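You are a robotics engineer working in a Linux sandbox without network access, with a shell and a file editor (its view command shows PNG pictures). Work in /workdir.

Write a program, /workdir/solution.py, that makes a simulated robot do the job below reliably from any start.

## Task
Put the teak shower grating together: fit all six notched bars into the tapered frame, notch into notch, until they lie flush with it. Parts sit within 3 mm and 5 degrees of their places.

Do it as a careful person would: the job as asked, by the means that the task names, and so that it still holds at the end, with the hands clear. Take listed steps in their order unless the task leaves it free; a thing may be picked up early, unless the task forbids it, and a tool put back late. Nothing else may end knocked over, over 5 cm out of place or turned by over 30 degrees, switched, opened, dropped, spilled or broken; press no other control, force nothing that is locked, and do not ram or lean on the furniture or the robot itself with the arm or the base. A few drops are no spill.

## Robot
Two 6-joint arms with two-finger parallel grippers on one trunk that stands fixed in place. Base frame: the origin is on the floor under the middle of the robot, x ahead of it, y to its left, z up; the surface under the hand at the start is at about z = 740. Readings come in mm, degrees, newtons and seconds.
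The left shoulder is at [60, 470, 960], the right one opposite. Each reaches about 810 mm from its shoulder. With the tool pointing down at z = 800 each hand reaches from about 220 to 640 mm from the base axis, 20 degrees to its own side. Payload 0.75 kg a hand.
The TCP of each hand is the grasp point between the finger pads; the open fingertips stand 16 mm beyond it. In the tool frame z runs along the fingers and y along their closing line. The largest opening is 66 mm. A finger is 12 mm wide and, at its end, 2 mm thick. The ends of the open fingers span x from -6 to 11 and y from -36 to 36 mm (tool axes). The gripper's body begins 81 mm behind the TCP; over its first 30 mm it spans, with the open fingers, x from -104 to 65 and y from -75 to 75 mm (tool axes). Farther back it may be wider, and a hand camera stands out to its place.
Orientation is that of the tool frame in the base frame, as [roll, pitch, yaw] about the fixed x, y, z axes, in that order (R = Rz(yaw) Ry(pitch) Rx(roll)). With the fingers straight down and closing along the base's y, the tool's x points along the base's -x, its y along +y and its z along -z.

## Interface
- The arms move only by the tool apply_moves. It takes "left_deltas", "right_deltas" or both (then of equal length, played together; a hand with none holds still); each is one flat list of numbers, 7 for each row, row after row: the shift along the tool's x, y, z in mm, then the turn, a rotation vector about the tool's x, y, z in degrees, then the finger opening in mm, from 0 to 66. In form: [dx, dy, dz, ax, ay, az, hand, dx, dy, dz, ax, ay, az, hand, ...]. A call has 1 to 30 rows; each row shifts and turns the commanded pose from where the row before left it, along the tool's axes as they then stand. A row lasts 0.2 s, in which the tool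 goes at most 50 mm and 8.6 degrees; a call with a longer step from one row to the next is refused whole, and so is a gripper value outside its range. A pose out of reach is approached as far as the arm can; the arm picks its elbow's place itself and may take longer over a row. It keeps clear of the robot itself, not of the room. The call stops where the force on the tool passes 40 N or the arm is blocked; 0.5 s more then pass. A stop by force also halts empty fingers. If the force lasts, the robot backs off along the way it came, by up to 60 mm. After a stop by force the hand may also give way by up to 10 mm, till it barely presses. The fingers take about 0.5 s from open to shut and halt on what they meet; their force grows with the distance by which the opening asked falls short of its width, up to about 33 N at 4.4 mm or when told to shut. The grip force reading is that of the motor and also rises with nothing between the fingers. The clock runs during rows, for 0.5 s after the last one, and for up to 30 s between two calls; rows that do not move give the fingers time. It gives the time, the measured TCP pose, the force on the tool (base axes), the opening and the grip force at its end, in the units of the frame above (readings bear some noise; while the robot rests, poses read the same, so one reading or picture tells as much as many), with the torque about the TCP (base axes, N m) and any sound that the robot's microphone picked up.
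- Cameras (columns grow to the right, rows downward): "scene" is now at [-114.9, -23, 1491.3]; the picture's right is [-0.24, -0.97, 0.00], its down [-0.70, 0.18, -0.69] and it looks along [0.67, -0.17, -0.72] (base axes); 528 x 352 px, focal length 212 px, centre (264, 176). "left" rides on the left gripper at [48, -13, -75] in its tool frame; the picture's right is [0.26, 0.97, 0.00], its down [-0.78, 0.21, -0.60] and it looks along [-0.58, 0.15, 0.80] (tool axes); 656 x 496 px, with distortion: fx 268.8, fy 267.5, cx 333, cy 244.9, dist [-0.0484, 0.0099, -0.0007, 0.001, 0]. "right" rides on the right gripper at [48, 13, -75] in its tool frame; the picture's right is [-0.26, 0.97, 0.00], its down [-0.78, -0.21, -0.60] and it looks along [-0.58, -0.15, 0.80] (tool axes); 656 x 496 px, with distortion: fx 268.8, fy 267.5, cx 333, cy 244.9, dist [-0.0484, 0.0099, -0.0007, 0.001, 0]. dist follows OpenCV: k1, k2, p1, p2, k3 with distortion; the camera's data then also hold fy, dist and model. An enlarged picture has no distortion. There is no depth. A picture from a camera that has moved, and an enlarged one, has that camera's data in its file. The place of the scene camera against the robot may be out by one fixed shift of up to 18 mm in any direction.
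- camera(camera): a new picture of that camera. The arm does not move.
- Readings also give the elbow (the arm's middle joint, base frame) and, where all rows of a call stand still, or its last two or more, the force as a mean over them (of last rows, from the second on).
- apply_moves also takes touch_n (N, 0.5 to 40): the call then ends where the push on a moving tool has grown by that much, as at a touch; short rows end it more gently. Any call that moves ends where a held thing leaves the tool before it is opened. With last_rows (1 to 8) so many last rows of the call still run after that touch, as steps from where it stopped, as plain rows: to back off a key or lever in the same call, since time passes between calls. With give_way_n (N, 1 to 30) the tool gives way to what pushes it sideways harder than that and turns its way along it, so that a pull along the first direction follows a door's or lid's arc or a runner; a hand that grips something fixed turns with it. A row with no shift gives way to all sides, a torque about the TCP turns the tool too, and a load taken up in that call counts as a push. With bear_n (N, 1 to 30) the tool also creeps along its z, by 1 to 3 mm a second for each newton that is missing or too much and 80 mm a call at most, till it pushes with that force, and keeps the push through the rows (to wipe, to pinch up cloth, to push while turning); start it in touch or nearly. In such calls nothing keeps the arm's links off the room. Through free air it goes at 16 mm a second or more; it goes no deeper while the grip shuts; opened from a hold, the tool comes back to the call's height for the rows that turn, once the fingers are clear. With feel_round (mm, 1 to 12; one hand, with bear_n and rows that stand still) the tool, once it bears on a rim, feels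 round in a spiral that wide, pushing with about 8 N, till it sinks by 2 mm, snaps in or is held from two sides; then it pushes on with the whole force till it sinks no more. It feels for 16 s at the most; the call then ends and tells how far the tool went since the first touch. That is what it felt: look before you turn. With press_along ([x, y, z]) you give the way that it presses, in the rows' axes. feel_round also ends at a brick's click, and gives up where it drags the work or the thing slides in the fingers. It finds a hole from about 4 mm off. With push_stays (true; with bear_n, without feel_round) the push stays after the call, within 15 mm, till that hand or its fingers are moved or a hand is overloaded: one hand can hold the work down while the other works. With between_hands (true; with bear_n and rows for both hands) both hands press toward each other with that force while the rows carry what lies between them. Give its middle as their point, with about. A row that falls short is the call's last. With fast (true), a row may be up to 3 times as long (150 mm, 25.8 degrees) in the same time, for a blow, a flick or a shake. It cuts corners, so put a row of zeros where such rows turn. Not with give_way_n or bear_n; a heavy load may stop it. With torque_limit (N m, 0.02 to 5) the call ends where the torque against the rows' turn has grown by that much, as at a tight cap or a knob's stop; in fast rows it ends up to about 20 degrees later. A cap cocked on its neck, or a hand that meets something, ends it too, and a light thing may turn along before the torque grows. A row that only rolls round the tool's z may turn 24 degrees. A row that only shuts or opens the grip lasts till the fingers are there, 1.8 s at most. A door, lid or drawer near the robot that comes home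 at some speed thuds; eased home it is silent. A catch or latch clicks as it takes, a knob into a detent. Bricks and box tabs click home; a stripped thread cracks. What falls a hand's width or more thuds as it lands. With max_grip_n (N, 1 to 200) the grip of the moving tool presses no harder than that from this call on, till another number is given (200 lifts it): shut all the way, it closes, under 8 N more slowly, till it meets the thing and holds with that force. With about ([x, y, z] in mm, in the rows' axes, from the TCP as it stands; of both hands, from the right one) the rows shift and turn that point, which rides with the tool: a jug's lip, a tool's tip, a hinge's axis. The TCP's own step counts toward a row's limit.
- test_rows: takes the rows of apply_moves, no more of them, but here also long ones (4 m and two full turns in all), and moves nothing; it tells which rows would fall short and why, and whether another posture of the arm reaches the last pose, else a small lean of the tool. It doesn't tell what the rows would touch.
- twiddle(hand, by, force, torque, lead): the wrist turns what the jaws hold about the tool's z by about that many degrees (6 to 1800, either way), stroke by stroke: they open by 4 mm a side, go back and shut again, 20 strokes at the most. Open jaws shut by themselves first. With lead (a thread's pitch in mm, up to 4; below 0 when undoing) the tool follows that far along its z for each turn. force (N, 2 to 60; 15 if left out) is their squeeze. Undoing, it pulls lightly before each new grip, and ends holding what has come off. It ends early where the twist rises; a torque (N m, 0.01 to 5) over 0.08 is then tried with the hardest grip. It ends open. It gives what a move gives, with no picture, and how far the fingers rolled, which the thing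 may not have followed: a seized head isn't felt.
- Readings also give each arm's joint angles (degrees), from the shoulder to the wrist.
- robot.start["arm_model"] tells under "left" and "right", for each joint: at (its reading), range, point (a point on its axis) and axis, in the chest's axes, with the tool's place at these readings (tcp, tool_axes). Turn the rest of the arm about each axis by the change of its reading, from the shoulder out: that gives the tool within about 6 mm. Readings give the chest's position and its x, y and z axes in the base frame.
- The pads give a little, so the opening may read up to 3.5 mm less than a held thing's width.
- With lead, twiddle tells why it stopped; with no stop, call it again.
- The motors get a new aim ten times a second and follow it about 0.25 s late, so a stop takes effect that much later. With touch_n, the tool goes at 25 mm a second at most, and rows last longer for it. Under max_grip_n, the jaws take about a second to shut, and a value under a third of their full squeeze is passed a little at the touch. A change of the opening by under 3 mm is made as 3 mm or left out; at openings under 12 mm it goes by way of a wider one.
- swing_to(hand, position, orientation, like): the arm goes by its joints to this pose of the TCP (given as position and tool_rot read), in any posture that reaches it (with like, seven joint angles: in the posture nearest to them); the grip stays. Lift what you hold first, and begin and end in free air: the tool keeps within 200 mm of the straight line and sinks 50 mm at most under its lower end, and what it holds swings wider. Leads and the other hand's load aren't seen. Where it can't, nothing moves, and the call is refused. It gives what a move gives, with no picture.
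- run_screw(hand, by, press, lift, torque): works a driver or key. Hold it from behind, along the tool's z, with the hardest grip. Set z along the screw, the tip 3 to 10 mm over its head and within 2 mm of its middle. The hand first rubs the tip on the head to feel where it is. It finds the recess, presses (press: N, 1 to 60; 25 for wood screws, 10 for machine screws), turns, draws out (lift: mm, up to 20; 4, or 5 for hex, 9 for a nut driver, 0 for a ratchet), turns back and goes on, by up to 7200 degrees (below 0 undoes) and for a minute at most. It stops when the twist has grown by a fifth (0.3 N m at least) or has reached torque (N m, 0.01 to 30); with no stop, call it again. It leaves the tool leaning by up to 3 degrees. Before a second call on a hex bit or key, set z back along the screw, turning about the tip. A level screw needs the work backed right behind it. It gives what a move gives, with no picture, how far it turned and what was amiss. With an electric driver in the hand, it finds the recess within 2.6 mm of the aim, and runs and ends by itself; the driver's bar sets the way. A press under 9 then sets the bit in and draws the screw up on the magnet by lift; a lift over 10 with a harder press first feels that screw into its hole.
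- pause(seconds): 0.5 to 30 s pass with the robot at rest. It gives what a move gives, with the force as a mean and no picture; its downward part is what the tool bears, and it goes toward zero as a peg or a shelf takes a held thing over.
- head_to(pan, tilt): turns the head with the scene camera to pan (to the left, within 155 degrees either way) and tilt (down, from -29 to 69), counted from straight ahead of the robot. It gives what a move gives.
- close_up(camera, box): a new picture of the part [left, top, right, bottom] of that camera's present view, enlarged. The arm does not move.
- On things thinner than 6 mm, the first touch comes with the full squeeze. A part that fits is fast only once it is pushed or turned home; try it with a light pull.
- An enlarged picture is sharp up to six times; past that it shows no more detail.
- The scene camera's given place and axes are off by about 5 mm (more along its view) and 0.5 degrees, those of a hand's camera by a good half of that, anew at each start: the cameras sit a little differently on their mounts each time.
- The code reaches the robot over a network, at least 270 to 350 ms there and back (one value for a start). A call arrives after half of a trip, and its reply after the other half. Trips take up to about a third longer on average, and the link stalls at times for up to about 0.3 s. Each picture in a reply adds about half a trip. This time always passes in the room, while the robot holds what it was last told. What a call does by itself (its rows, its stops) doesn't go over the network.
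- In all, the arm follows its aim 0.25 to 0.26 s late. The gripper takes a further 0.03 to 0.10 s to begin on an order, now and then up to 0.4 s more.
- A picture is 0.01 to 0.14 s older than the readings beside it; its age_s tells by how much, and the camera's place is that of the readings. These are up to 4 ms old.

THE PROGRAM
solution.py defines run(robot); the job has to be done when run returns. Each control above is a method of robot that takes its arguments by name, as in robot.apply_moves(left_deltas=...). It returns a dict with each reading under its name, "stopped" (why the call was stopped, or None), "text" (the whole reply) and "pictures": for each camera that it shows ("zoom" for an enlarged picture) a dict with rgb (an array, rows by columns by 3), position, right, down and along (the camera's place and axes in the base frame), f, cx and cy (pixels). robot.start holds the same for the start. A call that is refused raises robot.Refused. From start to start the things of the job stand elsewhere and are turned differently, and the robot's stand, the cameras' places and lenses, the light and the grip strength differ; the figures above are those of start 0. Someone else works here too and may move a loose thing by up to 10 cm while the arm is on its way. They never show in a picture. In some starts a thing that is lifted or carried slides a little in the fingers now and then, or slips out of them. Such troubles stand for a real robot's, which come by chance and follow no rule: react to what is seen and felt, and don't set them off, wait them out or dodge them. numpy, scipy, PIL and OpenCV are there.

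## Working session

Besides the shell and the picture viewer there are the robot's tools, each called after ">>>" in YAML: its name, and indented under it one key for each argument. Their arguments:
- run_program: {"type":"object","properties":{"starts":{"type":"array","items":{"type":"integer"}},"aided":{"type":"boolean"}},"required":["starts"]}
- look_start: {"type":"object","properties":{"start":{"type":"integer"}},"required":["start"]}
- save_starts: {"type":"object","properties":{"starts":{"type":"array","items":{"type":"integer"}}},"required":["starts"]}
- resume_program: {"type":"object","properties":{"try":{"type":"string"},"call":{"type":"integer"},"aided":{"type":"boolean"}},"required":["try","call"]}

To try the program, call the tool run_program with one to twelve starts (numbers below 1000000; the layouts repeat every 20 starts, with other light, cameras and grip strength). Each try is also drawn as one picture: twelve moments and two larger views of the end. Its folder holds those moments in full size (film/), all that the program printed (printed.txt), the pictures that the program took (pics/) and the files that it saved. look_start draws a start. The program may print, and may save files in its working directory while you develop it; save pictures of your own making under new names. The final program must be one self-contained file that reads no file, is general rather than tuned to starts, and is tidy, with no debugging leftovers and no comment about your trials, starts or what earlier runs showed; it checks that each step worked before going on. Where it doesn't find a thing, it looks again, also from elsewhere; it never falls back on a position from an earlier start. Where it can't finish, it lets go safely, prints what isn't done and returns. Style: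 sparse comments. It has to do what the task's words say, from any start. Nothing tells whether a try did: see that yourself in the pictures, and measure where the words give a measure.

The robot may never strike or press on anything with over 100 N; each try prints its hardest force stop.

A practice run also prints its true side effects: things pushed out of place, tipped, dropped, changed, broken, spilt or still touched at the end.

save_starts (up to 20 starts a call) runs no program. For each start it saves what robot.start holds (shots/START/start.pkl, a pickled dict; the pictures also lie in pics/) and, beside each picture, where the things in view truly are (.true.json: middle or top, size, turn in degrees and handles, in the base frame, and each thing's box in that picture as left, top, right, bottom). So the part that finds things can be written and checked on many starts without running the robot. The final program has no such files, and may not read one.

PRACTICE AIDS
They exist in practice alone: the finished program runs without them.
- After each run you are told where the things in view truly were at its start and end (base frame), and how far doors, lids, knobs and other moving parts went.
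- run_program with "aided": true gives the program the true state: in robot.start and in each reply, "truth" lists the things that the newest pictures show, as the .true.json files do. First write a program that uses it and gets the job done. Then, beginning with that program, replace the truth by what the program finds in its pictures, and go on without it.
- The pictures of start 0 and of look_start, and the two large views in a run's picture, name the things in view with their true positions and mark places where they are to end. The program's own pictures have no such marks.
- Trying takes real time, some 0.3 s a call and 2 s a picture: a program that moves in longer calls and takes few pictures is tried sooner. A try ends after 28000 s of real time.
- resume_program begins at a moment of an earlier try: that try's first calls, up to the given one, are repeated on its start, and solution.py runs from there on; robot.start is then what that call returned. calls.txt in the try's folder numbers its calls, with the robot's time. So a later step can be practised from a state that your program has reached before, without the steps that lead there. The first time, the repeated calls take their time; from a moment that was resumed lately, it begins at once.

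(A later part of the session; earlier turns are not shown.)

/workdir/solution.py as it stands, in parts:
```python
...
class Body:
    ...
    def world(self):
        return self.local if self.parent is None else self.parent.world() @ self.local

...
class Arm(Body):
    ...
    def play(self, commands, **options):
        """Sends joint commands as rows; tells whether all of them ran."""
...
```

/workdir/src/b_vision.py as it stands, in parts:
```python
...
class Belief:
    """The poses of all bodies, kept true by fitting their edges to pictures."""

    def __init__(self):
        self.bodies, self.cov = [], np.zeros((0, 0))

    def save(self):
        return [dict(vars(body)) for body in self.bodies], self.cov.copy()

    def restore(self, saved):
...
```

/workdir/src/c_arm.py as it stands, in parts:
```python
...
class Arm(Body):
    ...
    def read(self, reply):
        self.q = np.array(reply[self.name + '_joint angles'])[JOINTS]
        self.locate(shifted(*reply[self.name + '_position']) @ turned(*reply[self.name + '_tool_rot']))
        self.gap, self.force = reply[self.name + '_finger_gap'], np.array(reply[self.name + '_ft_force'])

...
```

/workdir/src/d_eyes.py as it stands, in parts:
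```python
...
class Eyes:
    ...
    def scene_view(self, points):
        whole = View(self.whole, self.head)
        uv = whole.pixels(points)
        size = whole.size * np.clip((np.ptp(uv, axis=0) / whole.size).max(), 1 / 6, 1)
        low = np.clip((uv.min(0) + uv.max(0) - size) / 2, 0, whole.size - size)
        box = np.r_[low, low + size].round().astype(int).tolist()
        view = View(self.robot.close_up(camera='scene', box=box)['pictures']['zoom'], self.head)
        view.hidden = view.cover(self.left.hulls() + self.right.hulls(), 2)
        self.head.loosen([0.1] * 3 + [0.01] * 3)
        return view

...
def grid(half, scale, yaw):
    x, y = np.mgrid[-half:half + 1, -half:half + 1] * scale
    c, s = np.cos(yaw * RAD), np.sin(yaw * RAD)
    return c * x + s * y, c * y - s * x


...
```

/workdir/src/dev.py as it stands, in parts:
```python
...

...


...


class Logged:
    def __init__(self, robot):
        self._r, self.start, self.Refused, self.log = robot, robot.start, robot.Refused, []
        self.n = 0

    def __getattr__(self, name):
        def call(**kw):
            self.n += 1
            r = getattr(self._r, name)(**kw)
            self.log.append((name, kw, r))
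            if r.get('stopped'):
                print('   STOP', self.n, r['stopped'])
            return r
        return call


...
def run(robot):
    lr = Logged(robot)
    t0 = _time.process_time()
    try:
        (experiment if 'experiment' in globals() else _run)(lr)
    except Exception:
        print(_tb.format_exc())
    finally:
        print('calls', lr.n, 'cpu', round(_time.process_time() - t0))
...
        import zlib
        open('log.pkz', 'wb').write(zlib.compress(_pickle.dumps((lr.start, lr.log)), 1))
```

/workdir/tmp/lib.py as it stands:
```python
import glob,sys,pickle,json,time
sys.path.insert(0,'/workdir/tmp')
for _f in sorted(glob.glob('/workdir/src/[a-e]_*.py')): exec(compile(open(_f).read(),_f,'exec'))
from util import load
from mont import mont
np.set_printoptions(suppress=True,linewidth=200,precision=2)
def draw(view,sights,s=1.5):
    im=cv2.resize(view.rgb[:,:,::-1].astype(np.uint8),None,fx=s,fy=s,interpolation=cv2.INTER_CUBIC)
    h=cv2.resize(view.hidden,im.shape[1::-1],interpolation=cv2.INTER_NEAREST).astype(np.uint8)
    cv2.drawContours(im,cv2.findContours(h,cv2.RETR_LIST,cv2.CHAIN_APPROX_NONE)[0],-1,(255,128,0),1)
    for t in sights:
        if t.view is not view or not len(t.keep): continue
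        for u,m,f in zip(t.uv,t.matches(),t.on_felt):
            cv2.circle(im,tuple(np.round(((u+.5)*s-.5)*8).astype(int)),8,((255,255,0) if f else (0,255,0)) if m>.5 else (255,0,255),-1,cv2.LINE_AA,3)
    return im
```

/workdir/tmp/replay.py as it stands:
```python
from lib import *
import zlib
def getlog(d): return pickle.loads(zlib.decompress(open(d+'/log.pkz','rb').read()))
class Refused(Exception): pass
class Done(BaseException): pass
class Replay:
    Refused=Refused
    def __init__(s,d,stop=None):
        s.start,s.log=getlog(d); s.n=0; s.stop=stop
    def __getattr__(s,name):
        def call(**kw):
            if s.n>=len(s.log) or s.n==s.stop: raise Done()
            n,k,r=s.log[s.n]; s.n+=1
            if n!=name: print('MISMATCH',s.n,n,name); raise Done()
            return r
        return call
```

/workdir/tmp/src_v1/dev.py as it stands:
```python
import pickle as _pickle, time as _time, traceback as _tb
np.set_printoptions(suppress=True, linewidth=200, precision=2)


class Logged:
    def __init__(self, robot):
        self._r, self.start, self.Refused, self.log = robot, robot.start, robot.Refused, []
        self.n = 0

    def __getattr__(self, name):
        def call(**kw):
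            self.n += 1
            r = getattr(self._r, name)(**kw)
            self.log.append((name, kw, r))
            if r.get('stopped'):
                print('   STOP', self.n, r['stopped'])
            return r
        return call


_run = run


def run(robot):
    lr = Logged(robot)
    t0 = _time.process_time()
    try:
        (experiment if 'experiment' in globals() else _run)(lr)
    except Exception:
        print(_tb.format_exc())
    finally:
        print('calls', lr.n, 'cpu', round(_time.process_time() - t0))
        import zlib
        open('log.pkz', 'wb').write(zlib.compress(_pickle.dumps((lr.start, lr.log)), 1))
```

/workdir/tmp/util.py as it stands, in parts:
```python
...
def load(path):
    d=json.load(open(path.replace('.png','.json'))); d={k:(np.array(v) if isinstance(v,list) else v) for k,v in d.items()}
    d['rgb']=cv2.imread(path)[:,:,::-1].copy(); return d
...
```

```bash
cd /workdir && python3 - <<'E'
s=open('src/dev.py').read()
s=s.replace("""class Logged:""","""import builtins as _b, io as _io
_trace = _io.StringIO()


def print(*a):
    _b.print(*a, file=_trace)
    if str(a[0]).startswith(('Again', '   STOP', 'Traceback', 'calls', 'Not', 'All')):
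        _b.print(str(' '.join(map(str, a)))[:600 if 'Trace' in str(a[0]) else 70])


class Logged:""")
s=s.replace("""        import zlib
""","""        open('trace.txt', 'w').write(_trace.getvalue())
        import zlib
""")
open('src/dev.py','w').write(s)
E
for i in 0 1 2 3 4 5 6 7 8 9; do echo "== $i"; grep -E "^(Again|   STOP|   lost|direct|relay)" runs/010_start$i/printed.txt | cut -c1-110 | grep -v "was not found" | awk '{printf "%s | ", $0} END {print ""}' | sed 's/  */ /g' | cut -c1-1500; done
```

```text
== 0
direct bearer [ 0.27 -279.65 -3.98] 0.0 0 5 | Again: the bearer is not where it was seen 9 | direct bearer [ -49.82 -287.33 -3.99] 0.0 0 11 | direct bearer [ 10.2 213.54 -4.02] 3.3 13 39 | relay left bearer [ -9.23 333.23 -4.01] 1.3 12 70 | direct bearer [-144.45 249.96 -4.01] 0.0 5 87 | direct short slat [ 1.11 -220.76 -3.99] 0.1 5 114 | direct long slat [ 0.58 -340.49 -4.21] 0.5 0 144 | relay left medium slat [ 0.58 273.8 -4.1 ] 4.1 31 174 | direct medium slat [-145.02 239.49 -4.01] 0.5 10 192 | 
== 1
direct bearer [ 0.13 -279.36 -3.99] 0.0 0 5 | relay left bearer [ 69.99 330.13 -4. ] 1.0 0 34 | direct bearer [-144.65 228.83 -4.02] 0.4 6 51 | relay left bearer [ 10.23 213.8 -4.03] 1.1 12 81 | direct bearer [-143.09 227.87 -4.01] 0.4 6 100 | direct short slat [ 1.98 -220.47 -4.01] 0.3 15 131 | direct long slat [ 2.77 -339.84 -4.18] 0.9 0 163 | relay left medium slat [ -1.57 274.73 -4.11] 1.5 0 194 | direct medium slat [-144.96 240.38 -4.02] 0.7 6 211 | 
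== 2
direct bearer [ -70.68 -269.35 -4. ] 0.0 15 5 | relay left bearer [ 49.81 325.69 -4.01] 1.1 0 34 | direct bearer [-144.61 228.3 -4.01] 0.4 6 52 | relay left bearer [ 9.88 214.16 -4.01] 1.1 12 95 | direct bearer [-146.13 228.92 -4.01] 0.4 6 113 | direct short slat [ 1.52 -220.4 -3.98] 0.3 0 145 | Again: the short slat is not where it was seen 149 | direct short slat [ -64.98 -278.74 -4. ] 0.3 0 151 | direct long slat [ 1.17 -338.26 -4.12] 0.9 0 183 | relay left medium slat [ 1.61 275.34 -4.11] 1.5 0 248 | direct medium slat [-146.27 240.18 -4.02] 0.6 6 267 | Again: the medium slat was not gripped 275 | direct medium slat [-147.13 238.8 -4.01] 0.6 6 279 | 
== 3
direct bearer [ 0.07 -279.35 -3.99] 0.0 0 5 | direct bearer [ 10.33 213.99 -4.01] 2.7 13 36 | relay left bearer [ -9.05 333.29 -4. ] 0.2 12 67 | direct bearer [-53.52 203.62 -4.01] 0.1 10 86 | direct short slat [ 1.5 -220.53 -4.1 ] 0.0 15 115 | direct long slat [ 1.23 -339.72 -4.04] 0.7 0 160 | relay left medium slat [ 1. 274.03 -4.08] 0.6 6 188 | direct medium slat [-41.68 216.85 -4.01] 0.5 6 204 | 
== 4
direct bearer [ -0.06 -279.34 -3.98] 0.0 0 5 | relay left bearer [ -9.69 333.39 -4. ] 1.1 0 37 | direct bearer [-141.35 230.23 -4. ] 0.4 6 54 | relay left bearer [ 11. 213.36 -4.06] 0.9 12 85 | STOP 94 stopped in row 6 (left hand): the held thing left the tool; the commanded pose is now the measured | Again: the left arm was stopped 94 | lost at [-27.63 211.68 45.18] -24.49565752896181 | relay left bearer [-15.59 214.11 -4. ] 0.8 6 98 | direct bearer [-141.73 227.12 -4. ] 0.4 11 117 | direct short slat [ 1.2 -220.86 -3.99] 0.0 15 147 | direct long slat [ 11.1 -355.1 -4.05] 0.4 0 176 | relay left medium slat [ 1.67 275.07 -4.1 ] 1.3 0 227 | STOP 234 stopped in row 7 (left hand): the held thing left the tool; the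 commanded pose is now the measured | Again: the left arm was stopped 234 | lost at [-44.6 264.68 46.81] -148.45722108540207 | relay left medium slat [-31.14 250.11 -4. ] 1.0 0 238 | direct medium slat [-142.89 238.07 -4. ] 0.9 6 255 | direct medium slat [ 34.97 -309.36 -4. ] 0.0 15 338 | STOP 390 stopped in row 7 (right hand): the force on the tool passed its limit at 40 N (the readings are fr | Again: the right arm was stopped 390 | direct medium slat [ 24.59 -220.73 -4. ] 0.0 15 400 | Again: the medium slat is not where it was seen 402 | direct medium slat [ -35.04 -182.5 -3.99] 0.4 0 404 | Again: the medium slat is not in the hand as it should be 432 | direct medium slat [ 34.88 -314.18 -4. ] 0.4 15 443 | STOP 512 stopped in row 7 (right hand): the force on the tool
== 5
direct bearer [ 10.13 214.6 -4.01] 2.6 13 5 | direct bearer [ 1.48 -280.18 -3.98] 0.0 0 37 | relay left bearer [ 15.8 364.42 -3.99] 0.2 12 68 | direct bearer [-53.88 192.04 -4.01] 0.2 10 86 | direct short slat [ 1.24 -220.02 -4. ] 0.0 15 114 | direct long slat [ -0.01 -339.66 -4.13] 0.7 0 142 | direct medium slat [-49.16 280.74 -4.07] 5.8 4 171 | 
== 6
direct bearer [ 0.14 -279.45 -3.99] 0.0 0 5 | relay left bearer [ -9.9 334.17 -4.01] 1.4 0 35 | STOP 43 stopped in row 12 (left hand): the held thing left the tool; the commanded pose is now the measured | Again: the left arm was stopped 43 | lost at [-110.59 254.87 42.37] -64.3207915988493 | relay left bearer [ 10.23 214.35 -4.03] 1.9 12 47 | direct bearer [-143.19 207.25 -3.99] 0.4 11 71 | 
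== 7
direct bearer [ 0.08 -279.5 -3.99] 0.0 0 5 | relay left bearer [-10.2 333.4 -4.01] 2.0 0 35 | direct bearer [-142.66 182.21 -4.01] 1.8 6 52 | relay left bearer [ 9.75 213.72 -4.03] 2.0 0 80 | direct bearer [-143.29 182.86 -4.01] 1.6 6 98 | direct short slat [ 1.49 -219.75 -3.97] 0.0 5 127 | direct long slat [ 0.81 -338.91 -4.12] 1.0 0 156 | relay left medium slat [ 0.49 275.54 -4.08] 3.2 0 203 | direct medium slat [-145.45 193.84 -4.01] 1.2 6 220 | Again: the medium slat is not where it was seen 224 | direct medium slat [-152.69 248.67 -4.01] 4.1 8 226 | 
== 8
direct bearer [ 0.14 -279.3 -3.99] 0.0 0 5 | direct bearer [-13.59 216.59 -4.02] 1.3 11 35 | relay left bearer [ 64.94 344.45 -4.02] 0.1 12 64 | direct bearer [-53.8 205.03 -4. ] 0.0 10 81 | direct short slat [ 1.61 -220.21 -4.08] 0.0 15 111 | direct long slat [ 37.96 -378.44 -4.03] 0.8 0 139 | relay left medium slat [ -0.07 273.95 -4.07] 0.3 6 169 | direct medium slat [-41.82 204.5 -4. ] 0.1 5 186 | 
== 9
direct bearer [ 0.1 -279.54 -3.99] 0.0 0 5 | relay left bearer [ -9.96 333.22 -4.02] 1.2 0 34 | direct bearer [-143.06 230.67 -4.01] 0.6 6 51 | relay left bearer [ 10.17 213.79 -4.06] 1.2 12 80 | direct bearer [-143.72 228.32 -4.01] 0.5 6 97 | direct short slat [ 1.9 -220.53 -4.02] 0.3 15 127 | direct long slat [ 2.11 -340. -4.09] 0.9 0 157 | relay left medium slat [ 0.04 273.86 -4.11] 1.7 0 216 | direct medium slat [-144.06 227.97 -4.02] 0.5 6 233 | 
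```

```bash
cd /workdir && awk '/^direct medium/{c++} c==1' runs/010_start4/printed.txt | cut -c1-130 | head -60; echo; awk '/^direct long/{c++} c==1' runs/010_start2/printed.txt | cut -c1-110 | head -32
```

```text
direct medium slat [-142.89  238.07   -4.  ] 0.9 6 255
   in hand [23.74  0.5  -6.37] [ -11.07    1.32 -179.4 ] 6
   touch [-8.38 -6.16 22.74] [ 0.21  4.27 -0.71] [-1.8 -3.2 11.1]
   sweep x [ 2.57 -5.87 22.14] [-0.66  2.63  0.96] [-9.5 -3.2  7.1]
   half [ 0.83 -5.32 19.74] [-0.25 -1.07  0.54] [-4.  -1.9 11.7]
   shake x [ 1.12 -4.41 18.1 ] [-0.12 -0.58  0.5 ] [-11.3  -6.2  18.7]
   sweep y [ 0.38  0.58 10.97] [-0.82 -0.44  0.42] [-5.7 -8.4  7.5]
   down [ 1.08  0.66 10.54] [ 1.32  0.02 -0.6 ] [-2.5 -8.7 26.9]
   shake [0.23 0.94 9.8 ] [ 0.67 -0.82  0.18] [ 2.7 -0.7  8. ]
   home [0.22 0.95 9.86] [ 0.85 -1.03 -0.05] [ 4.9  1.5 12.7]
   relax [-0.24  1.36 10.35] [ 1.37 -0.67 -0.5 ] [ 7.4  0.6 -4.4]
   seen [-0.74  0.16 11.29] [ 0.35 -0.49 -0.01] 0.72 11.9
   in hand [22.99  0.48 -8.89] [ -13.57    1.71 -179.47] 9
   touch [ 6.32  1.77 22.4 ] [-0.73 -3.78  0.91] [-3.5 -5.7  4.4]
   sweep x [-1.87 -0.83 18.57] [-1.12 -3.36  0.09] [12.1  5.4 -4.3]
   half [ 0.06  0.21 12.67] [ 0.53  0.7  -0.51] [-1.8 -9.   9.4]
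   sweep y [-0.02 -0.9  12.27] [ 1.11  0.46 -0.63] [11.2  9.2 -1.4]
   down [ 0.98 -0.2  11.88] [ 1.11  0.46 -0.63] [-11.7 -13.7  25.9]
   shake [ 0.6   1.22 10.52] [ 0.37 -0.08  0.17] [-14.4 -10.2  21.7]
   home [ 0.54  1.22 10.38] [ 0.27 -0.17  0.35] [-9.8 -6.4 26. ]
   relax [ 1.42  1.02 11.13] [-0.16 -0.64  0.98] [-2.5  0.3 -3.3]
   seen [-0.03 -0.06 12.47] [-0.53 -0.55 -0.  ] 0.75 13.4
   in hand [ 22.3    0.33 -10.56] [ -13.99    1.86 -178.54] 20
   touch [-7.17 -1.08 22.85] [ 0.75  4.35 -0.65] [-2.2 -2.  11.4]
   sweep x [ 2.01 -2.7  22.62] [-0.3   2.53  0.63] [-8.8 -1.3  7.7]
   half [ 1.48 -2.89 20.6 ] [-0.05 -0.84  0.52] [-6.2 -1.9 20.3]
   shake x [ 1.51 -2.7  20.57] [ 0.16 -0.65  0.45] [-11.9  -5.5  19. ]
   sweep y [ 1.7  -1.25 19.6 ] [-0.94 -0.6   0.56] [-14.2 -15.6  24.4]
   down [1.04 1.46 9.57] [ 1.22  0.47 -0.95] [-5.6 -9.3 27. ]
   shake [0.61 1.88 9.12] [ 0.79 -0.09 -0.35] [-0.6 -2.3  8.7]
   home [0.51 1.78 9.15] [ 0.88 -0.3  -0.38] [ 2.1 -2.  11.5]
   relax [0.16 1.75 9.63] [ 1.4   0.16 -0.8 ] [ 5.9  1.4 -3.6]
   seen [-0.5   0.4  10.82] [ 0.87  0.11 -0.08] 0.75 12.4
   in hand [ 21.12   0.28 -13.45] [ -16.32    2.37 -178.91] 24
   touch [-0.02  5.06 20.46] [ 0.73 -2.19 -0.88] [ 0.1 -1.2  3.3]
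   sweep x [-2.76  4.57 20.82] [ 0.62 -2.38 -0.82] [ 9.7  2.3 -3.5]
   half [-0.58  4.48 19.27] [ 1.13  0.92 -0.99] [ -8.5 -10.7  20.2]
   shake x [-0.47  4.24 15.84] [ 0.67  0.17 -0.64] [ 2.8 -4.4  3.8]
   sweep y [-1.01 -0.91 15.47] [ 1.11  0.73 -1.03] [ 3.6  3.1 -0.2]
   down [-0.17 -0.18 10.42] [ 0.91  0.74 -0.83] [-13.9 -13.9  26.7]
   shake [-0.5   1.4   9.39] [0.17 0.11 0.04] [-14.   -8.6  23.1]
   home [-0.46  1.5   9.29] [0.17 0.11 0.24] [-12.5  -6.4  28.6]
   relax [ 0.47  1.65 10.32] [-0.35 -0.25  0.67] [-5.  -0.6 -4.3]
   seen [ 0.32  0.34 12.24] [-0.36 -0.03 -0.08] 0.75 12.9
survey [('bea', [-0.2, 49.8, 0.0], 0), ('bea', [-0.1, -49.9, -0.1], 0), ('bea', [-0.2, -0.0, -0.0], 0), ('lon', [-49.9, 0.0, -0.0]

direct long slat [   1.17 -338.26   -4.12] 0.9 0 183
   in hand [26.08  0.03 -8.61] [-0.09  0.1   0.23] 52
   touch [-11.08  -1.48  20.41] [ 0.8   4.65 -0.79] [-0.6 -0.4  4.4]
   sweep x [ 2.2  -4.   18.27] [-0.43  2.65  0.54] [-8.6 -0.4  1.1]
   half [ 1.69 -6.86 10.18] [-1.64 -0.79  0.69] [-6.3  0.8 18.3]
   sweep y [ 2.27 -2.26  9.64] [-2.04 -1.15  0.73] [-10.6  -9.4   9.9]
   down [ 1.88 -1.94  8.81] [-1.43 -1.62  1.81] [-9.1 -4.1 26.1]
   shake [ 1.66 -1.19  7.  ] [-1.14 -1.91  1.7 ] [-2.5  2.3  6.8]
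   home [ 1.88 -1.39  7.05] [-1.05 -1.99  1.1 ] [-1.   1.3 11. ]
   relax [ 1.53 -2.92  6.95] [-2.43 -2.94  1.29] [-3.7  4.8 -3.6]
   seen [-0.02 -4.1  11.54] [-0.32 -1.83 -0.04] 0.9 12.8
   in hand [ 25.33  -0.05 -12.57] [1.18 2.17 1.5 ] 64
   touch [ 0.21  5.66 19.2 ] [ 0.45 -1.57 -0.52] [-2.  -2.7  0.4]
   sweep x [-2.31  0.26 18.95] [-1.73 -4.16  1.22] [ 3.9  6.5 -2. ]
   half [-1.78  1.98 10.61] [ 0.5   1.15 -0.99] [ 0.6 -8.3  6.6]
   sweep y [-2.97 -0.68 11.12] [ 0.22 -0.07  0.56] [ 2.3 13.8 -2.8]
   down [-2.24 -0.06  9.44] [-1.02 -1.47  1.58] [-15.9  -4.7  26. ]
   shake [-1.24  0.86  8.33] [-0.74 -0.89  1.63] [-14.1  -6.   21.3]
   home [-0.86  0.74  7.2 ] [-0.64 -0.89  1.53] [-12.4  -4.5  24.2]
   relax [-0.61  1.16  6.63] [-1.68 -1.99  2.23] [-7.3  0.9 -4.3]
   seen [-1.78 -0.75 10.69] [ 0.95 -4.04  1.27] 0.88 12.9
   in hand [ 24.68  -0.06 -15.21] [-0.82  4.46  1.93] 74
   touch [-5.07 -6.43 21.38] [-0.51  3.23 -0.87] [-0.1 -0.9 15.3]
   sweep x [ 3.31 -9.23 20.65] [-1.39  1.74  1.58] [-9.2 -0.7  6.4]
   half [ 2.24 -8.8  18.37] [-1.37 -1.66  1.11] [-9.6 -2.2 27.7]
   shake x [ 2.11 -8.36 18.07] [-1.57 -1.29  1.68] [-15.7  -7.8  21.3]
   sweep y [-1.02  1.87  9.42] [ 0.81  1.1  -2.21] [-1.3 -8.9  4.7]
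   down [-0.46 -1.26 -1.62] [-1.13 -1.06  0.79] [-2.8  6.8  5.2]
   home [-0.45 -1.58 -2.32] [-1.13 -1.26  0.9 ] [-0.7  8.4 15.5]
   relax [-0.69 -1.46 -2.38] [-1.23 -1.17  1.  ] [-2.9  6.2  2.5]
   seen [-0.03 -0.88 -0.59] [ 0.09 -1.24  0.16] 0.88 1.2
   seat long slat [-0.15 -0.78 -0.17] [0.02 0.09 0.04] 0.95 0.8
```

```bash
cd /workdir && cat > tmp/pics.py <<'E'
# usage: pics.py run_dir n0 n1 [cols]  -> montage of the pictures taken by calls n0..n1
import sys
from replay import *
d,a,b=sys.argv[1],int(sys.argv[2]),int(sys.argv[3]); cols=int(sys.argv[4]) if len(sys.argv)>4 else 3
s,log=getlog(d); ims=[]
for i,(n,k,r) in enumerate(log,1):
    if a<=i<=b and n=='close_up':
        im=r['pictures']['zoom']['rgb'][:,:,::-1].copy()
        im=cv2.resize(im,(656,int(im.shape[0]*656/im.shape[1])),interpolation=cv2.INTER_CUBIC)
        im=np.pad(im,((0,502-im.shape[0]),(0,0),(0,0)))
        cv2.putText(im,'%d %s'%(i,k['camera']),(5,20),0,.7,(0,255,255),2); ims.append(im)
while len(ims)%cols: ims.append(ims[0]*0)
cv2.imwrite('/workdir/tmp/m.png',np.vstack([np.hstack(ims[i:i+cols]) for i in range(0,len(ims),cols)]))
E
cd tmp && python3 pics.py ../runs/010_start4 245 270
```

```text
(no output)
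```

View /workdir/tmp/m.png

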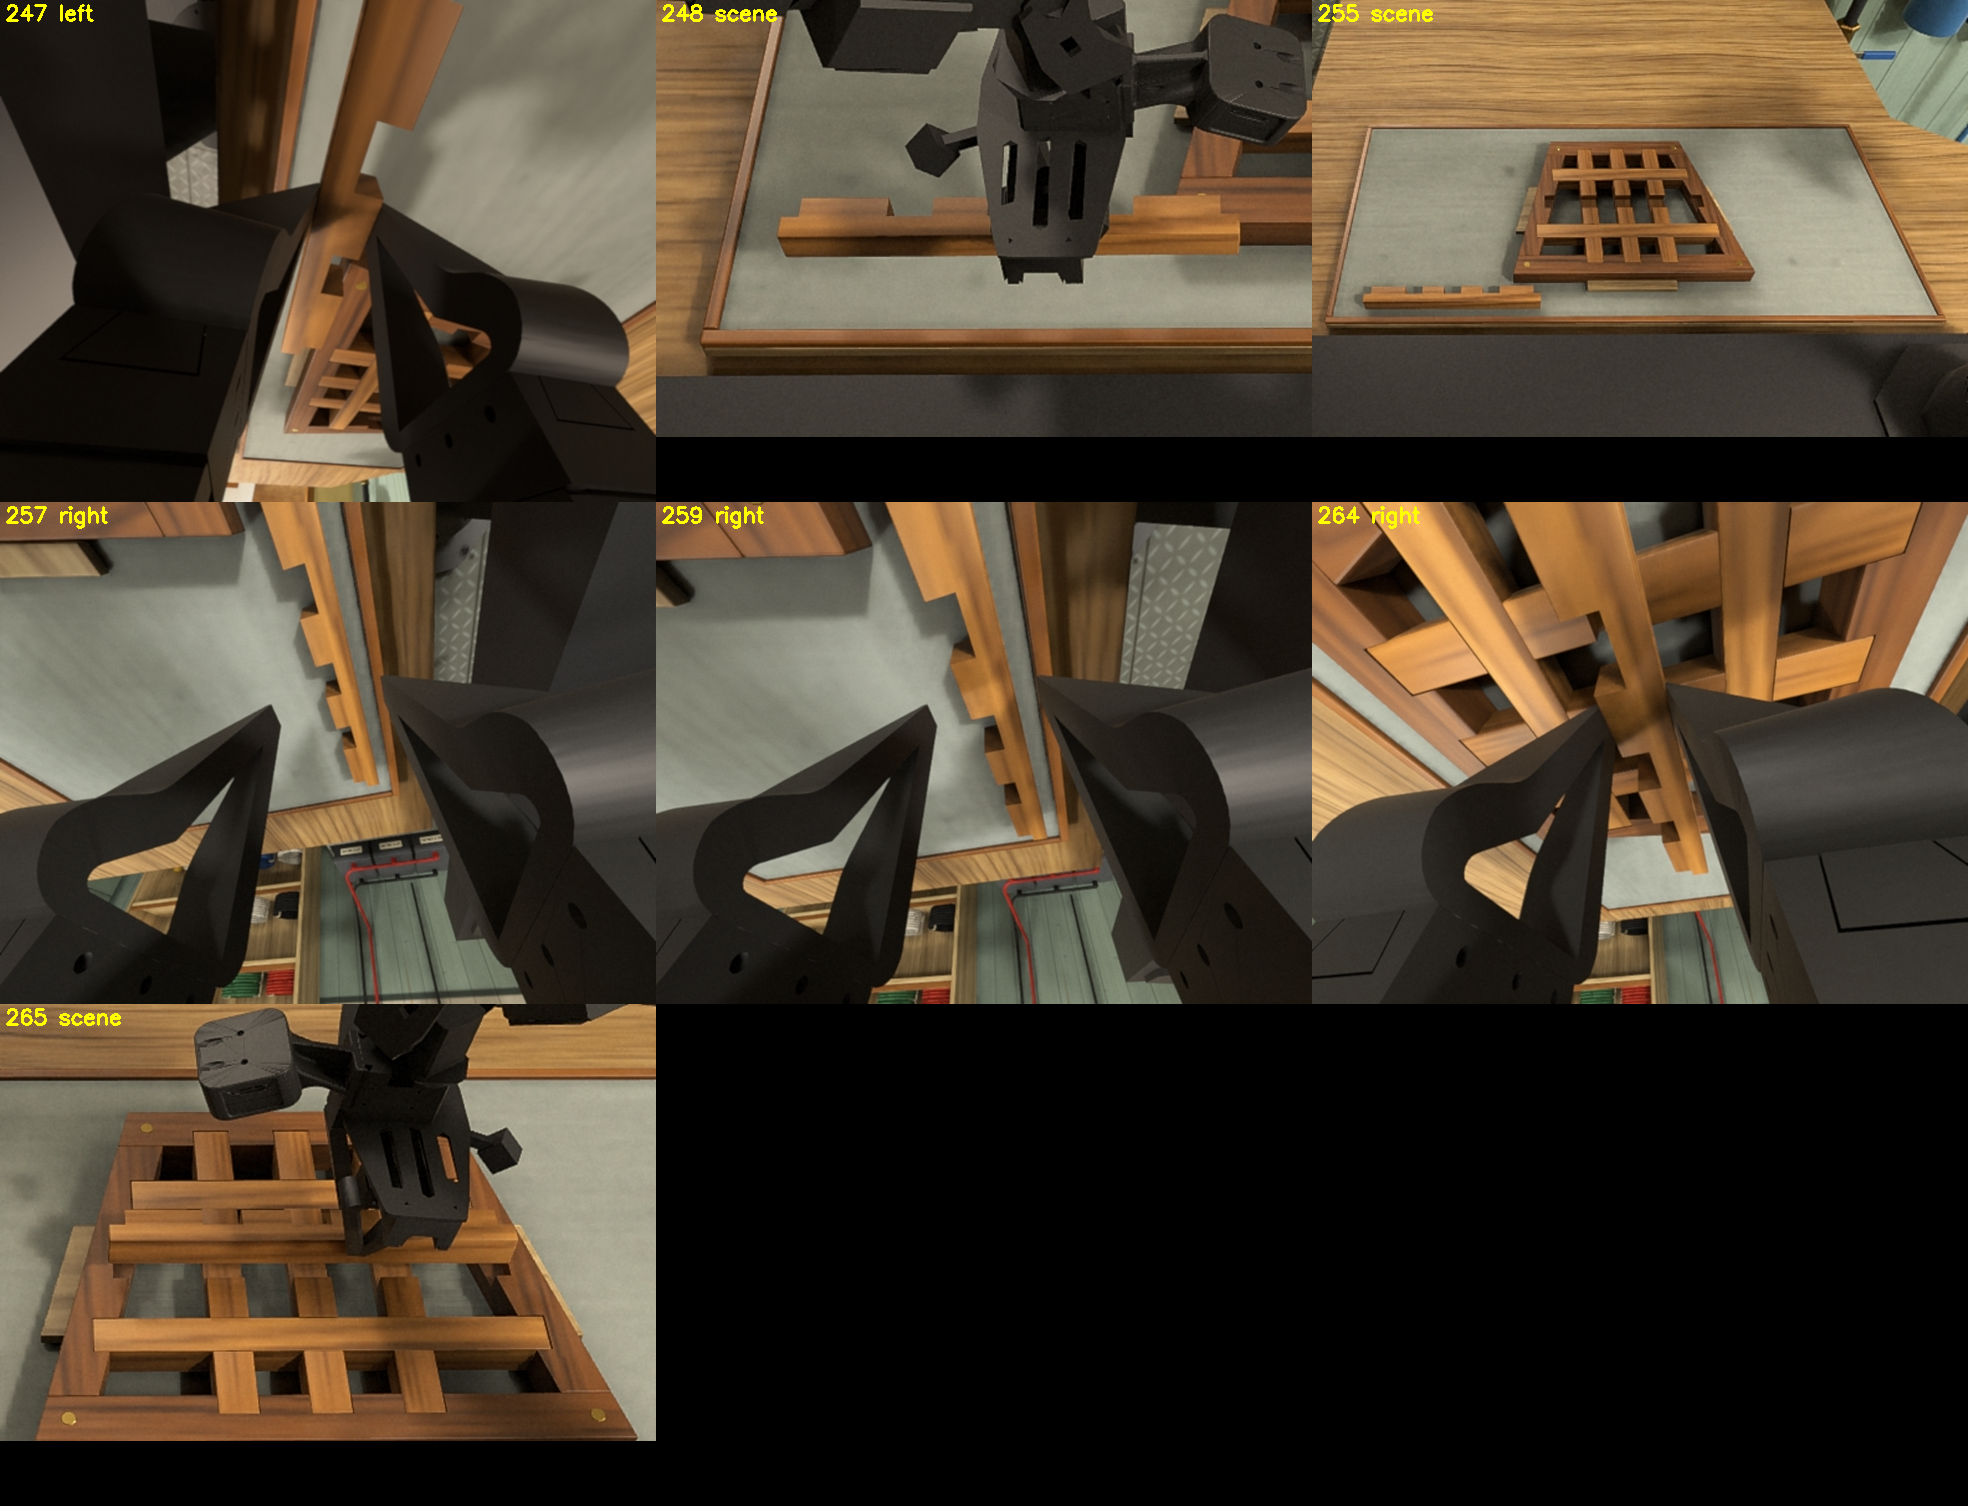

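```bash
cd /workdir/tmp && python3 pics.py ../runs/010_start6 36 47 2; python3 - <<'E'
from replay import *
for d in ('010_start4','010_start6','009_start8','010_start1'):
    s,log=getlog('../runs/'+d); print(d)
    prev={'left':66,'right':66}; out=[]
    for i,(n,k,r) in enumerate(log[:260],1):
        for h in ('left','right'):
            if h+'_deltas' in k:
                o=k[h+'_deltas'][-1]
                if o==0 and prev[h]!=0:
                    r2=log[i][2]
                    out.append('%d %s gap %.1f F %.0f > %s gap %.1f F %.0f'%(i,h[0],r[h+'_finger_gap'],r[h+'_grip_force'],'DROP' if r2['stopped'] else '',r2[h+'_finger_gap'],r2[h+'_grip_force']))
                prev[h]=o
    print(' | '.join(out))
E
```

```text
010_start4
14 r gap 21.3 F 30 >  gap 21.3 F 30 | 44 l gap 21.3 F 30 >  gap 21.3 F 30 | 63 r gap 21.3 F 30 >  gap 21.3 F 30 | 93 l gap 21.3 F 30 > DROP gap 0.0 F 23 | 107 l gap 21.3 F 29 >  gap 21.3 F 30 | 126 r gap 21.3 F 30 >  gap 21.3 F 30 | 155 r gap 21.3 F 30 >  gap 21.3 F 30 | 184 r gap 21.3 F 30 >  gap 21.3 F 30 | 233 l gap 21.3 F 30 > DROP gap 0.0 F 21 | 245 l gap 20.9 F 30 >  gap 20.9 F 30
010_start6
14 r gap 21.3 F 33 >  gap 21.3 F 33 | 42 l gap 21.3 F 33 > DROP gap 0.0 F 24 | 56 l gap 21.3 F 33 >  gap 21.3 F 34 | 79 r gap 21.3 F 33 >  gap 21.3 F 33
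009_start8
14 r gap 21.3 F 33 >  gap 21.3 F 33 | 37 r gap 21.3 F 32 >  gap 21.3 F 33 | 62 l gap 21.3 F 33 > DROP gap 0.0 F 25 | 73 r gap 21.3 F 33 >  gap 21.3 F 33 | 97 r gap 21.3 F 33 >  gap 21.3 F 33 | 124 r gap 21.3 F 33 >  gap 21.3 F 33 | 148 r gap 21.3 F 33 > DROP gap 0.0 F 26 | 161 l gap 21.3 F 33 >  gap 21.3 F 33 | 180 r gap 21.3 F 33 >  gap 21.3 F 33
010_start1
13 r gap 21.2 F 33 >  gap 21.2 F 33 | 40 l gap 21.2 F 33 >  gap 21.2 F 33 | 60 r gap 21.2 F 33 >  gap 21.2 F 33 | 89 l gap 21.2 F 32 >  gap 21.2 F 33 | 109 r gap 21.2 F 33 >  gap 21.2 F 33 | 140 r gap 21.2 F 33 >  gap 21.2 F 33 | 171 r gap 21.2 F 33 >  gap 21.2 F 34 | 201 l gap 21.2 F 32 >  gap 21.2 F 33 | 218 r gap 21.2 F 33 >  gap 21.2 F 33
```

View /workdir/tmp/m.png

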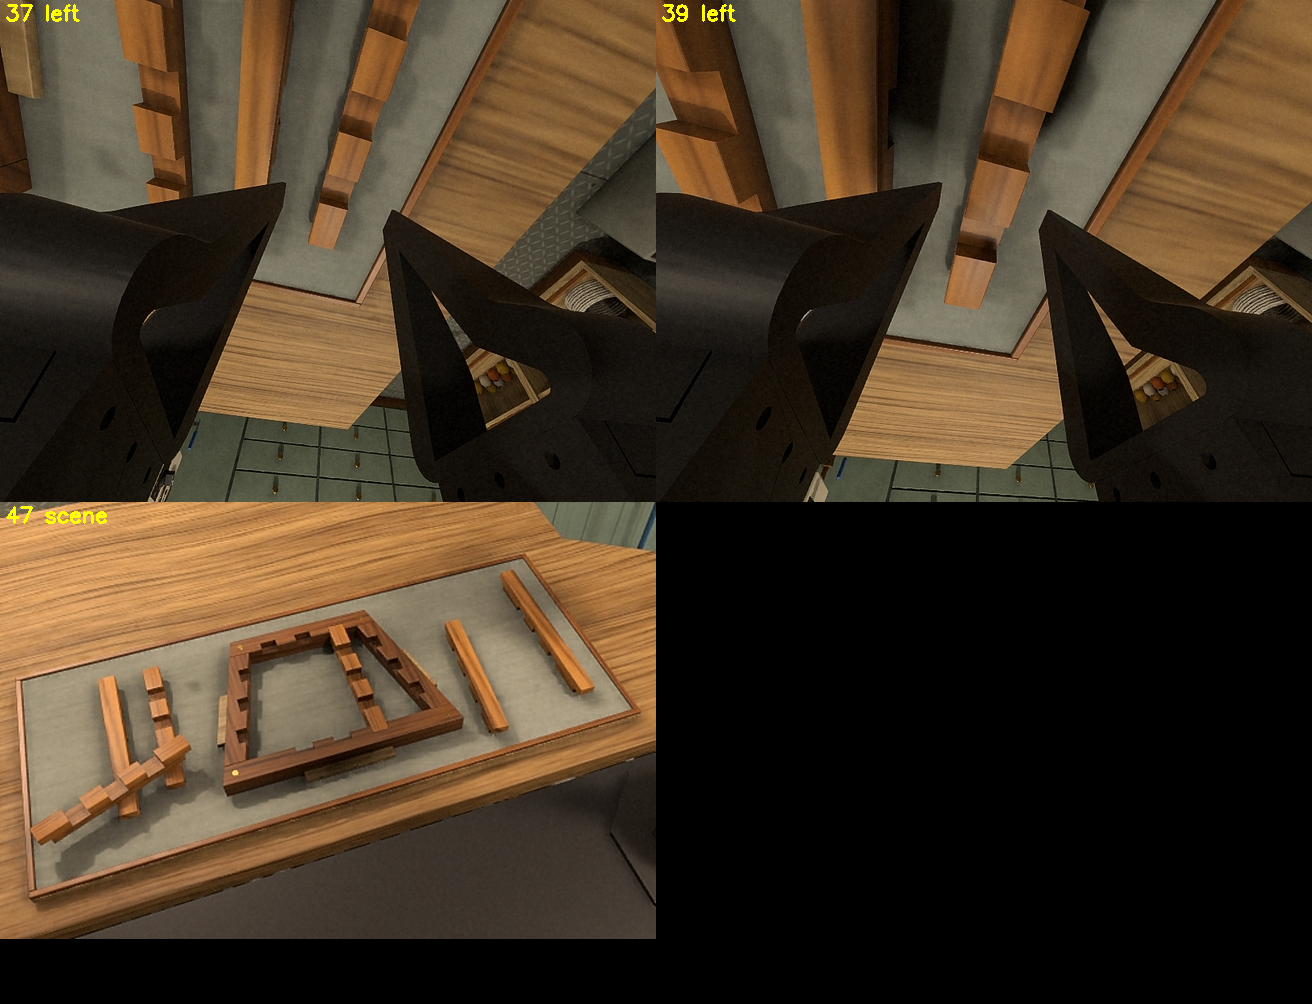

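```bash
cd /workdir/tmp && python3 - <<'E'
from replay import *
s,log=getlog('../runs/010_start2')
for i in range(267,277):
    n,k,r=log[i]
    if n=='apply_moves' and 'right_deltas' in k: print(i+1,len(k['right_deltas'])//7,k['right_deltas'][-1],r['right_position'],r['right_tool_rot'],r['right_ft_force'],r['right_finger_gap'],r['right_grip_force'])
import re,glob
first=[];allr=[]
for i in range(10):
    t=open('../runs/010_start%d/printed.txt'%i).read()
    for blk in re.split(r'\n(?=direct|relay)',t)[1:]:
        if blk.startswith('direct') and 'touch' in blk:
            allr.append((i,blk.split()[1][:3],blk.count('touch'),blk.count('shake x'),blk.count('shake [')))
print(len(allr),[a for a in allr if a[2]>1]); print([a for a in allr if a[2]==1 and a[3]+a[4]])
print(s['arm_model']['right']['range'])
E
python3 pics.py ../runs/010_start2 268 279 2
```

```text
268 22 42.0 [260.2, 65.8, 844.8] [-178.0, 4.9, -89.1] [-1.3, -1.3, -0.3] 42.1 0.0
270 5 42.0 [259.4, 61.6, 793.0] [-178.0, 4.4, -88.8] [-1.0, -2.6, 0.7] 42.1 0.0
272 5 42.0 [253.6, 63.9, 767.3] [-178.7, 4.3, -88.9] [-5.1, -3.0, -1.4] 42.9 2.0
273 3 42.0 [253.5, 65.8, 768.4] [-178.9, 4.9, -88.9] [-5.2, -1.8, 2.3] 42.9 2.5
274 3 42.0 [253.3, 66.5, 769.2] [-178.0, 4.8, -87.9] [-3.6, 2.6, -1.3] 42.9 1.9
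275 5 0.0 [247.1, 66.6, 768.6] [-178.8, 4.6, -88.3] [-8.0, 0.6, -0.5] 29.4 27.2
276 4 31.0 [248.9, 65.4, 768.3] [-178.9, 4.5, -88.2] [-8.5, -2.1, 2.1] 33.0 4.3
277 5 31.0 [257.0, 61.1, 792.4] [-177.9, 3.8, -88.9] [-0.6, -4.1, -0.7] 31.5 0.0
60 [(2, 'bea', 2, 0, 2), (2, 'lon', 3, 1, 2), (3, 'sho', 2, 0, 1), (4, 'lon', 2, 1, 2), (4, 'med', 4, 3, 4), (4, 'med', 3, 3, 2), (4, 'med', 4, 4, 3), (4, 'med', 3, 1, 3), (7, 'lon', 2, 0, 1), (9, 'lon', 3, 0, 2)]
[(0, 'lon', 1, 1, 0), (1, 'lon', 1, 0, 1), (2, 'sho', 1, 0, 1), (2, 'med', 1, 1, 0), (4, 'med', 1, 0, 1), (5, 'sho', 1, 1, 0)]
[[-175.0, 175.0], [-104.0, 70.0], [0.0, 0.0], [2.0, 178.0], [-175.0, 175.0], [-105.0, 126.0], [-175.0, 175.0]]
```

View /workdir/tmp/m.png

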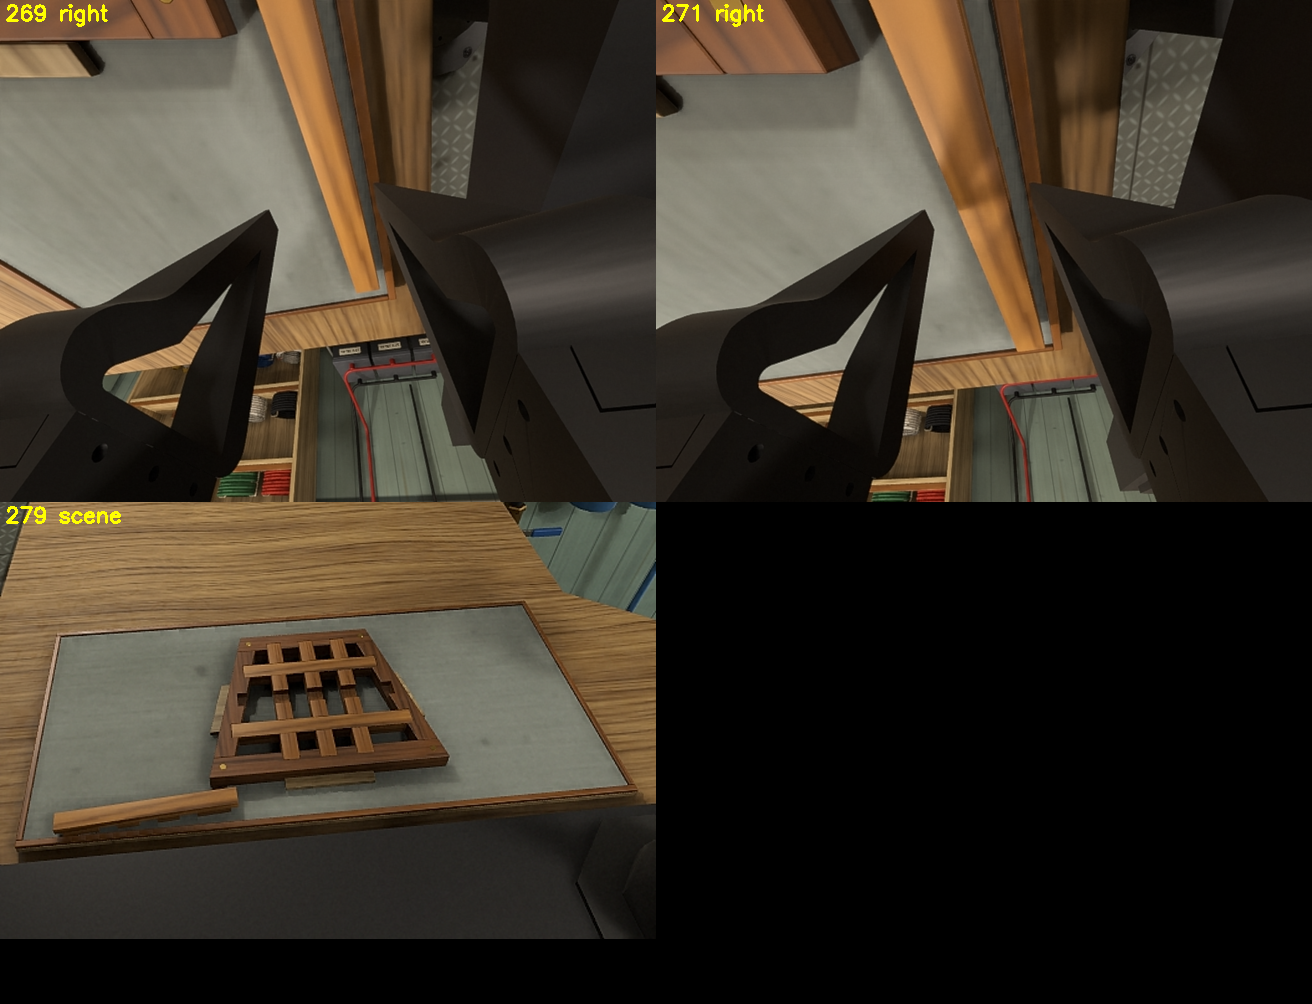

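```bash
cd /workdir/tmp && cat > t10.py <<'E'
import sys,io,contextlib
from replay import getlog,Replay,Done
import numpy as np,pickle
out=[]
for d in sys.argv[2:]:
    g={}; exec(open(d+'/solution.py').read(),g)
    A=g['Arm']; play=A.play; rec=[]
    def myplay(self,commands,**o):
        q0,c0=self.q.copy(),self.command.copy(); lag=self.lag.copy()
        ok=play(self,commands,**o)
        rec.append(dict(arm=self.name,fn=sys._getframe(1).f_code.co_name,caller=sys._getframe(2).f_code.co_name,q0=q0,c0=c0,cmds=np.array(commands),q=self.q.copy(),ok=ok,lag=lag,aim=getattr(self,'aim',None),world=self.world(),force=self.force,held=self.held is not None,run=d))
        return ok
    A.play=myplay
    r=Replay(d)
    with contextlib.redirect_stdout(io.StringIO()):
        try: g['_run'](r)
        except Done: pass
    print(d,r.n,len(r.log),len(rec)); out+=rec
pickle.dump(out,open(sys.argv[1],'wb'))
E
(python3 t10.py a.pk ../runs/010_start{0,1,2,3} & python3 t10.py b.pk ../runs/010_start{5,7,8,9}; wait)
python3 - <<'E'
import pickle,numpy as np
np.set_printoptions(suppress=True,linewidth=200,precision=2)
R=pickle.load(open('a.pk','rb'))+pickle.load(open('b.pk','rb'))
M=[r for r in R if r['fn']=='move' and r['ok']]
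for c in sorted({r['caller'] for r in M}):
    e=np.array([r['world'][:3,3]-r['aim'][0][:3,3] for r in M if r['caller']==c])
    print(c,len(e),'mean',e.mean(0),'rms',e.std(0),'p95',np.percentile(np.linalg.norm(e,axis=1),95).round(1),'max',abs(e).max(0))
E
```

```text
../runs/010_start5 209 209 143
../runs/010_start7 262 262 181
../runs/010_start8 221 221 152
../runs/010_start9 265 265 183
../runs/010_start0 228 228 156
../runs/010_start1 246 246 172
../runs/010_start2 315 315 221
../runs/010_start3 238 238 165
carry 75 mean [0.61 0.01 0.51] rms [1.9  1.19 2.46] p95 6.1 max [7.2  2.57 6.43]
check_seats 56 mean [ 0.04  0.14 -0.16] rms [0.97 0.97 1.36] p95 3.6 max [3.5  2.4  3.76]
insert 55 mean [1.02 0.42 1.4 ] rms [1.07 1.34 1.58] p95 5.2 max [3.69 3.12 5.11]
let_go 68 mean [0.76 0.4  0.46] rms [1.54 1.54 2.54] p95 6.7 max [7.82 4.76 6.27]
park 95 mean [-1.52  0.05 -4.25] rms [1.47 2.44 2.37] p95 8.3 max [5.51 6.95 9.85]
pick 210 mean [0.2  0.42 0.77] rms [1.94 1.73 2.44] p95 6.7 max [7.53 5.55 8.04]
put_down 38 mean [ 0.38  0.49 -0.23] rms [0.8  1.05 1.24] p95 3.1 max [1.95 2.89 3.29]
settle 214 mean [0.24 0.48 0.24] rms [1.33 1.42 1.54] p95 4.5 max [6.53 4.47 5.35]
work 8 mean [0.69 0.01 4.45] rms [1.65 0.98 1.22] p95 6.4 max [2.57 1.72 6.17]
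```

```bash
cd /workdir/tmp && cat > t11.py <<'E'
import pickle,numpy as np,cv2
np.set_printoptions(suppress=True,linewidth=200,precision=2)
R=pickle.load(open('a.pk','rb'))+pickle.load(open('b.pk','rb'))
M=[r for r in R if r['fn']=='move' and r['ok'] and r['arm']=='right']
import matplotlib; matplotlib.use('Agg'); import matplotlib.pyplot as P
f,a=P.subplots(3,6,figsize=(21,10))
runs=sorted({r['run'] for r in M})
for j in range(6):
    for k,run in enumerate(runs):
        m=[r for r in M if r['run']==run]
        tr=np.array([r['q'][j]-r['cmds'][-2][j] for r in m]); 
        last=np.array([r['aim'][1][j]-r['q0'][j] for r in m])
        sp=np.array([r['cmds'][-3][j]-r['cmds'][-4][j] if len(r['cmds'])>3 else r['cmds'][-3][j]-r['c0'][j] for r in m])
        q=np.array([r['q'][j] for r in m]); err=np.array([r['q'][j]-r['aim'][1][j] for r in m])
        a[0,j].plot(np.arcsinh(last*2),tr,'.',ms=4); 
        if k<2: a[1,j].scatter(q,tr,c=np.sign(last),marker='ox'[k],s=12,cmap='coolwarm')
        a[2,j].plot(np.arcsinh(sp*2),err,'.',ms=4)
    for i in range(3): a[i,j].grid()
P.tight_layout();P.savefig('m.png',dpi=80)
E
python3 t11.py
```

```text
Traceback (most recent call last):
  File "/workdir/tmp/t11.py", line 5, in <module>
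    import matplotlib; matplotlib.use('Agg'); import matplotlib.pyplot as P
    ^^^^^^^^^^^^^^^^^
ModuleNotFoundError: No module named 'matplotlib'
```

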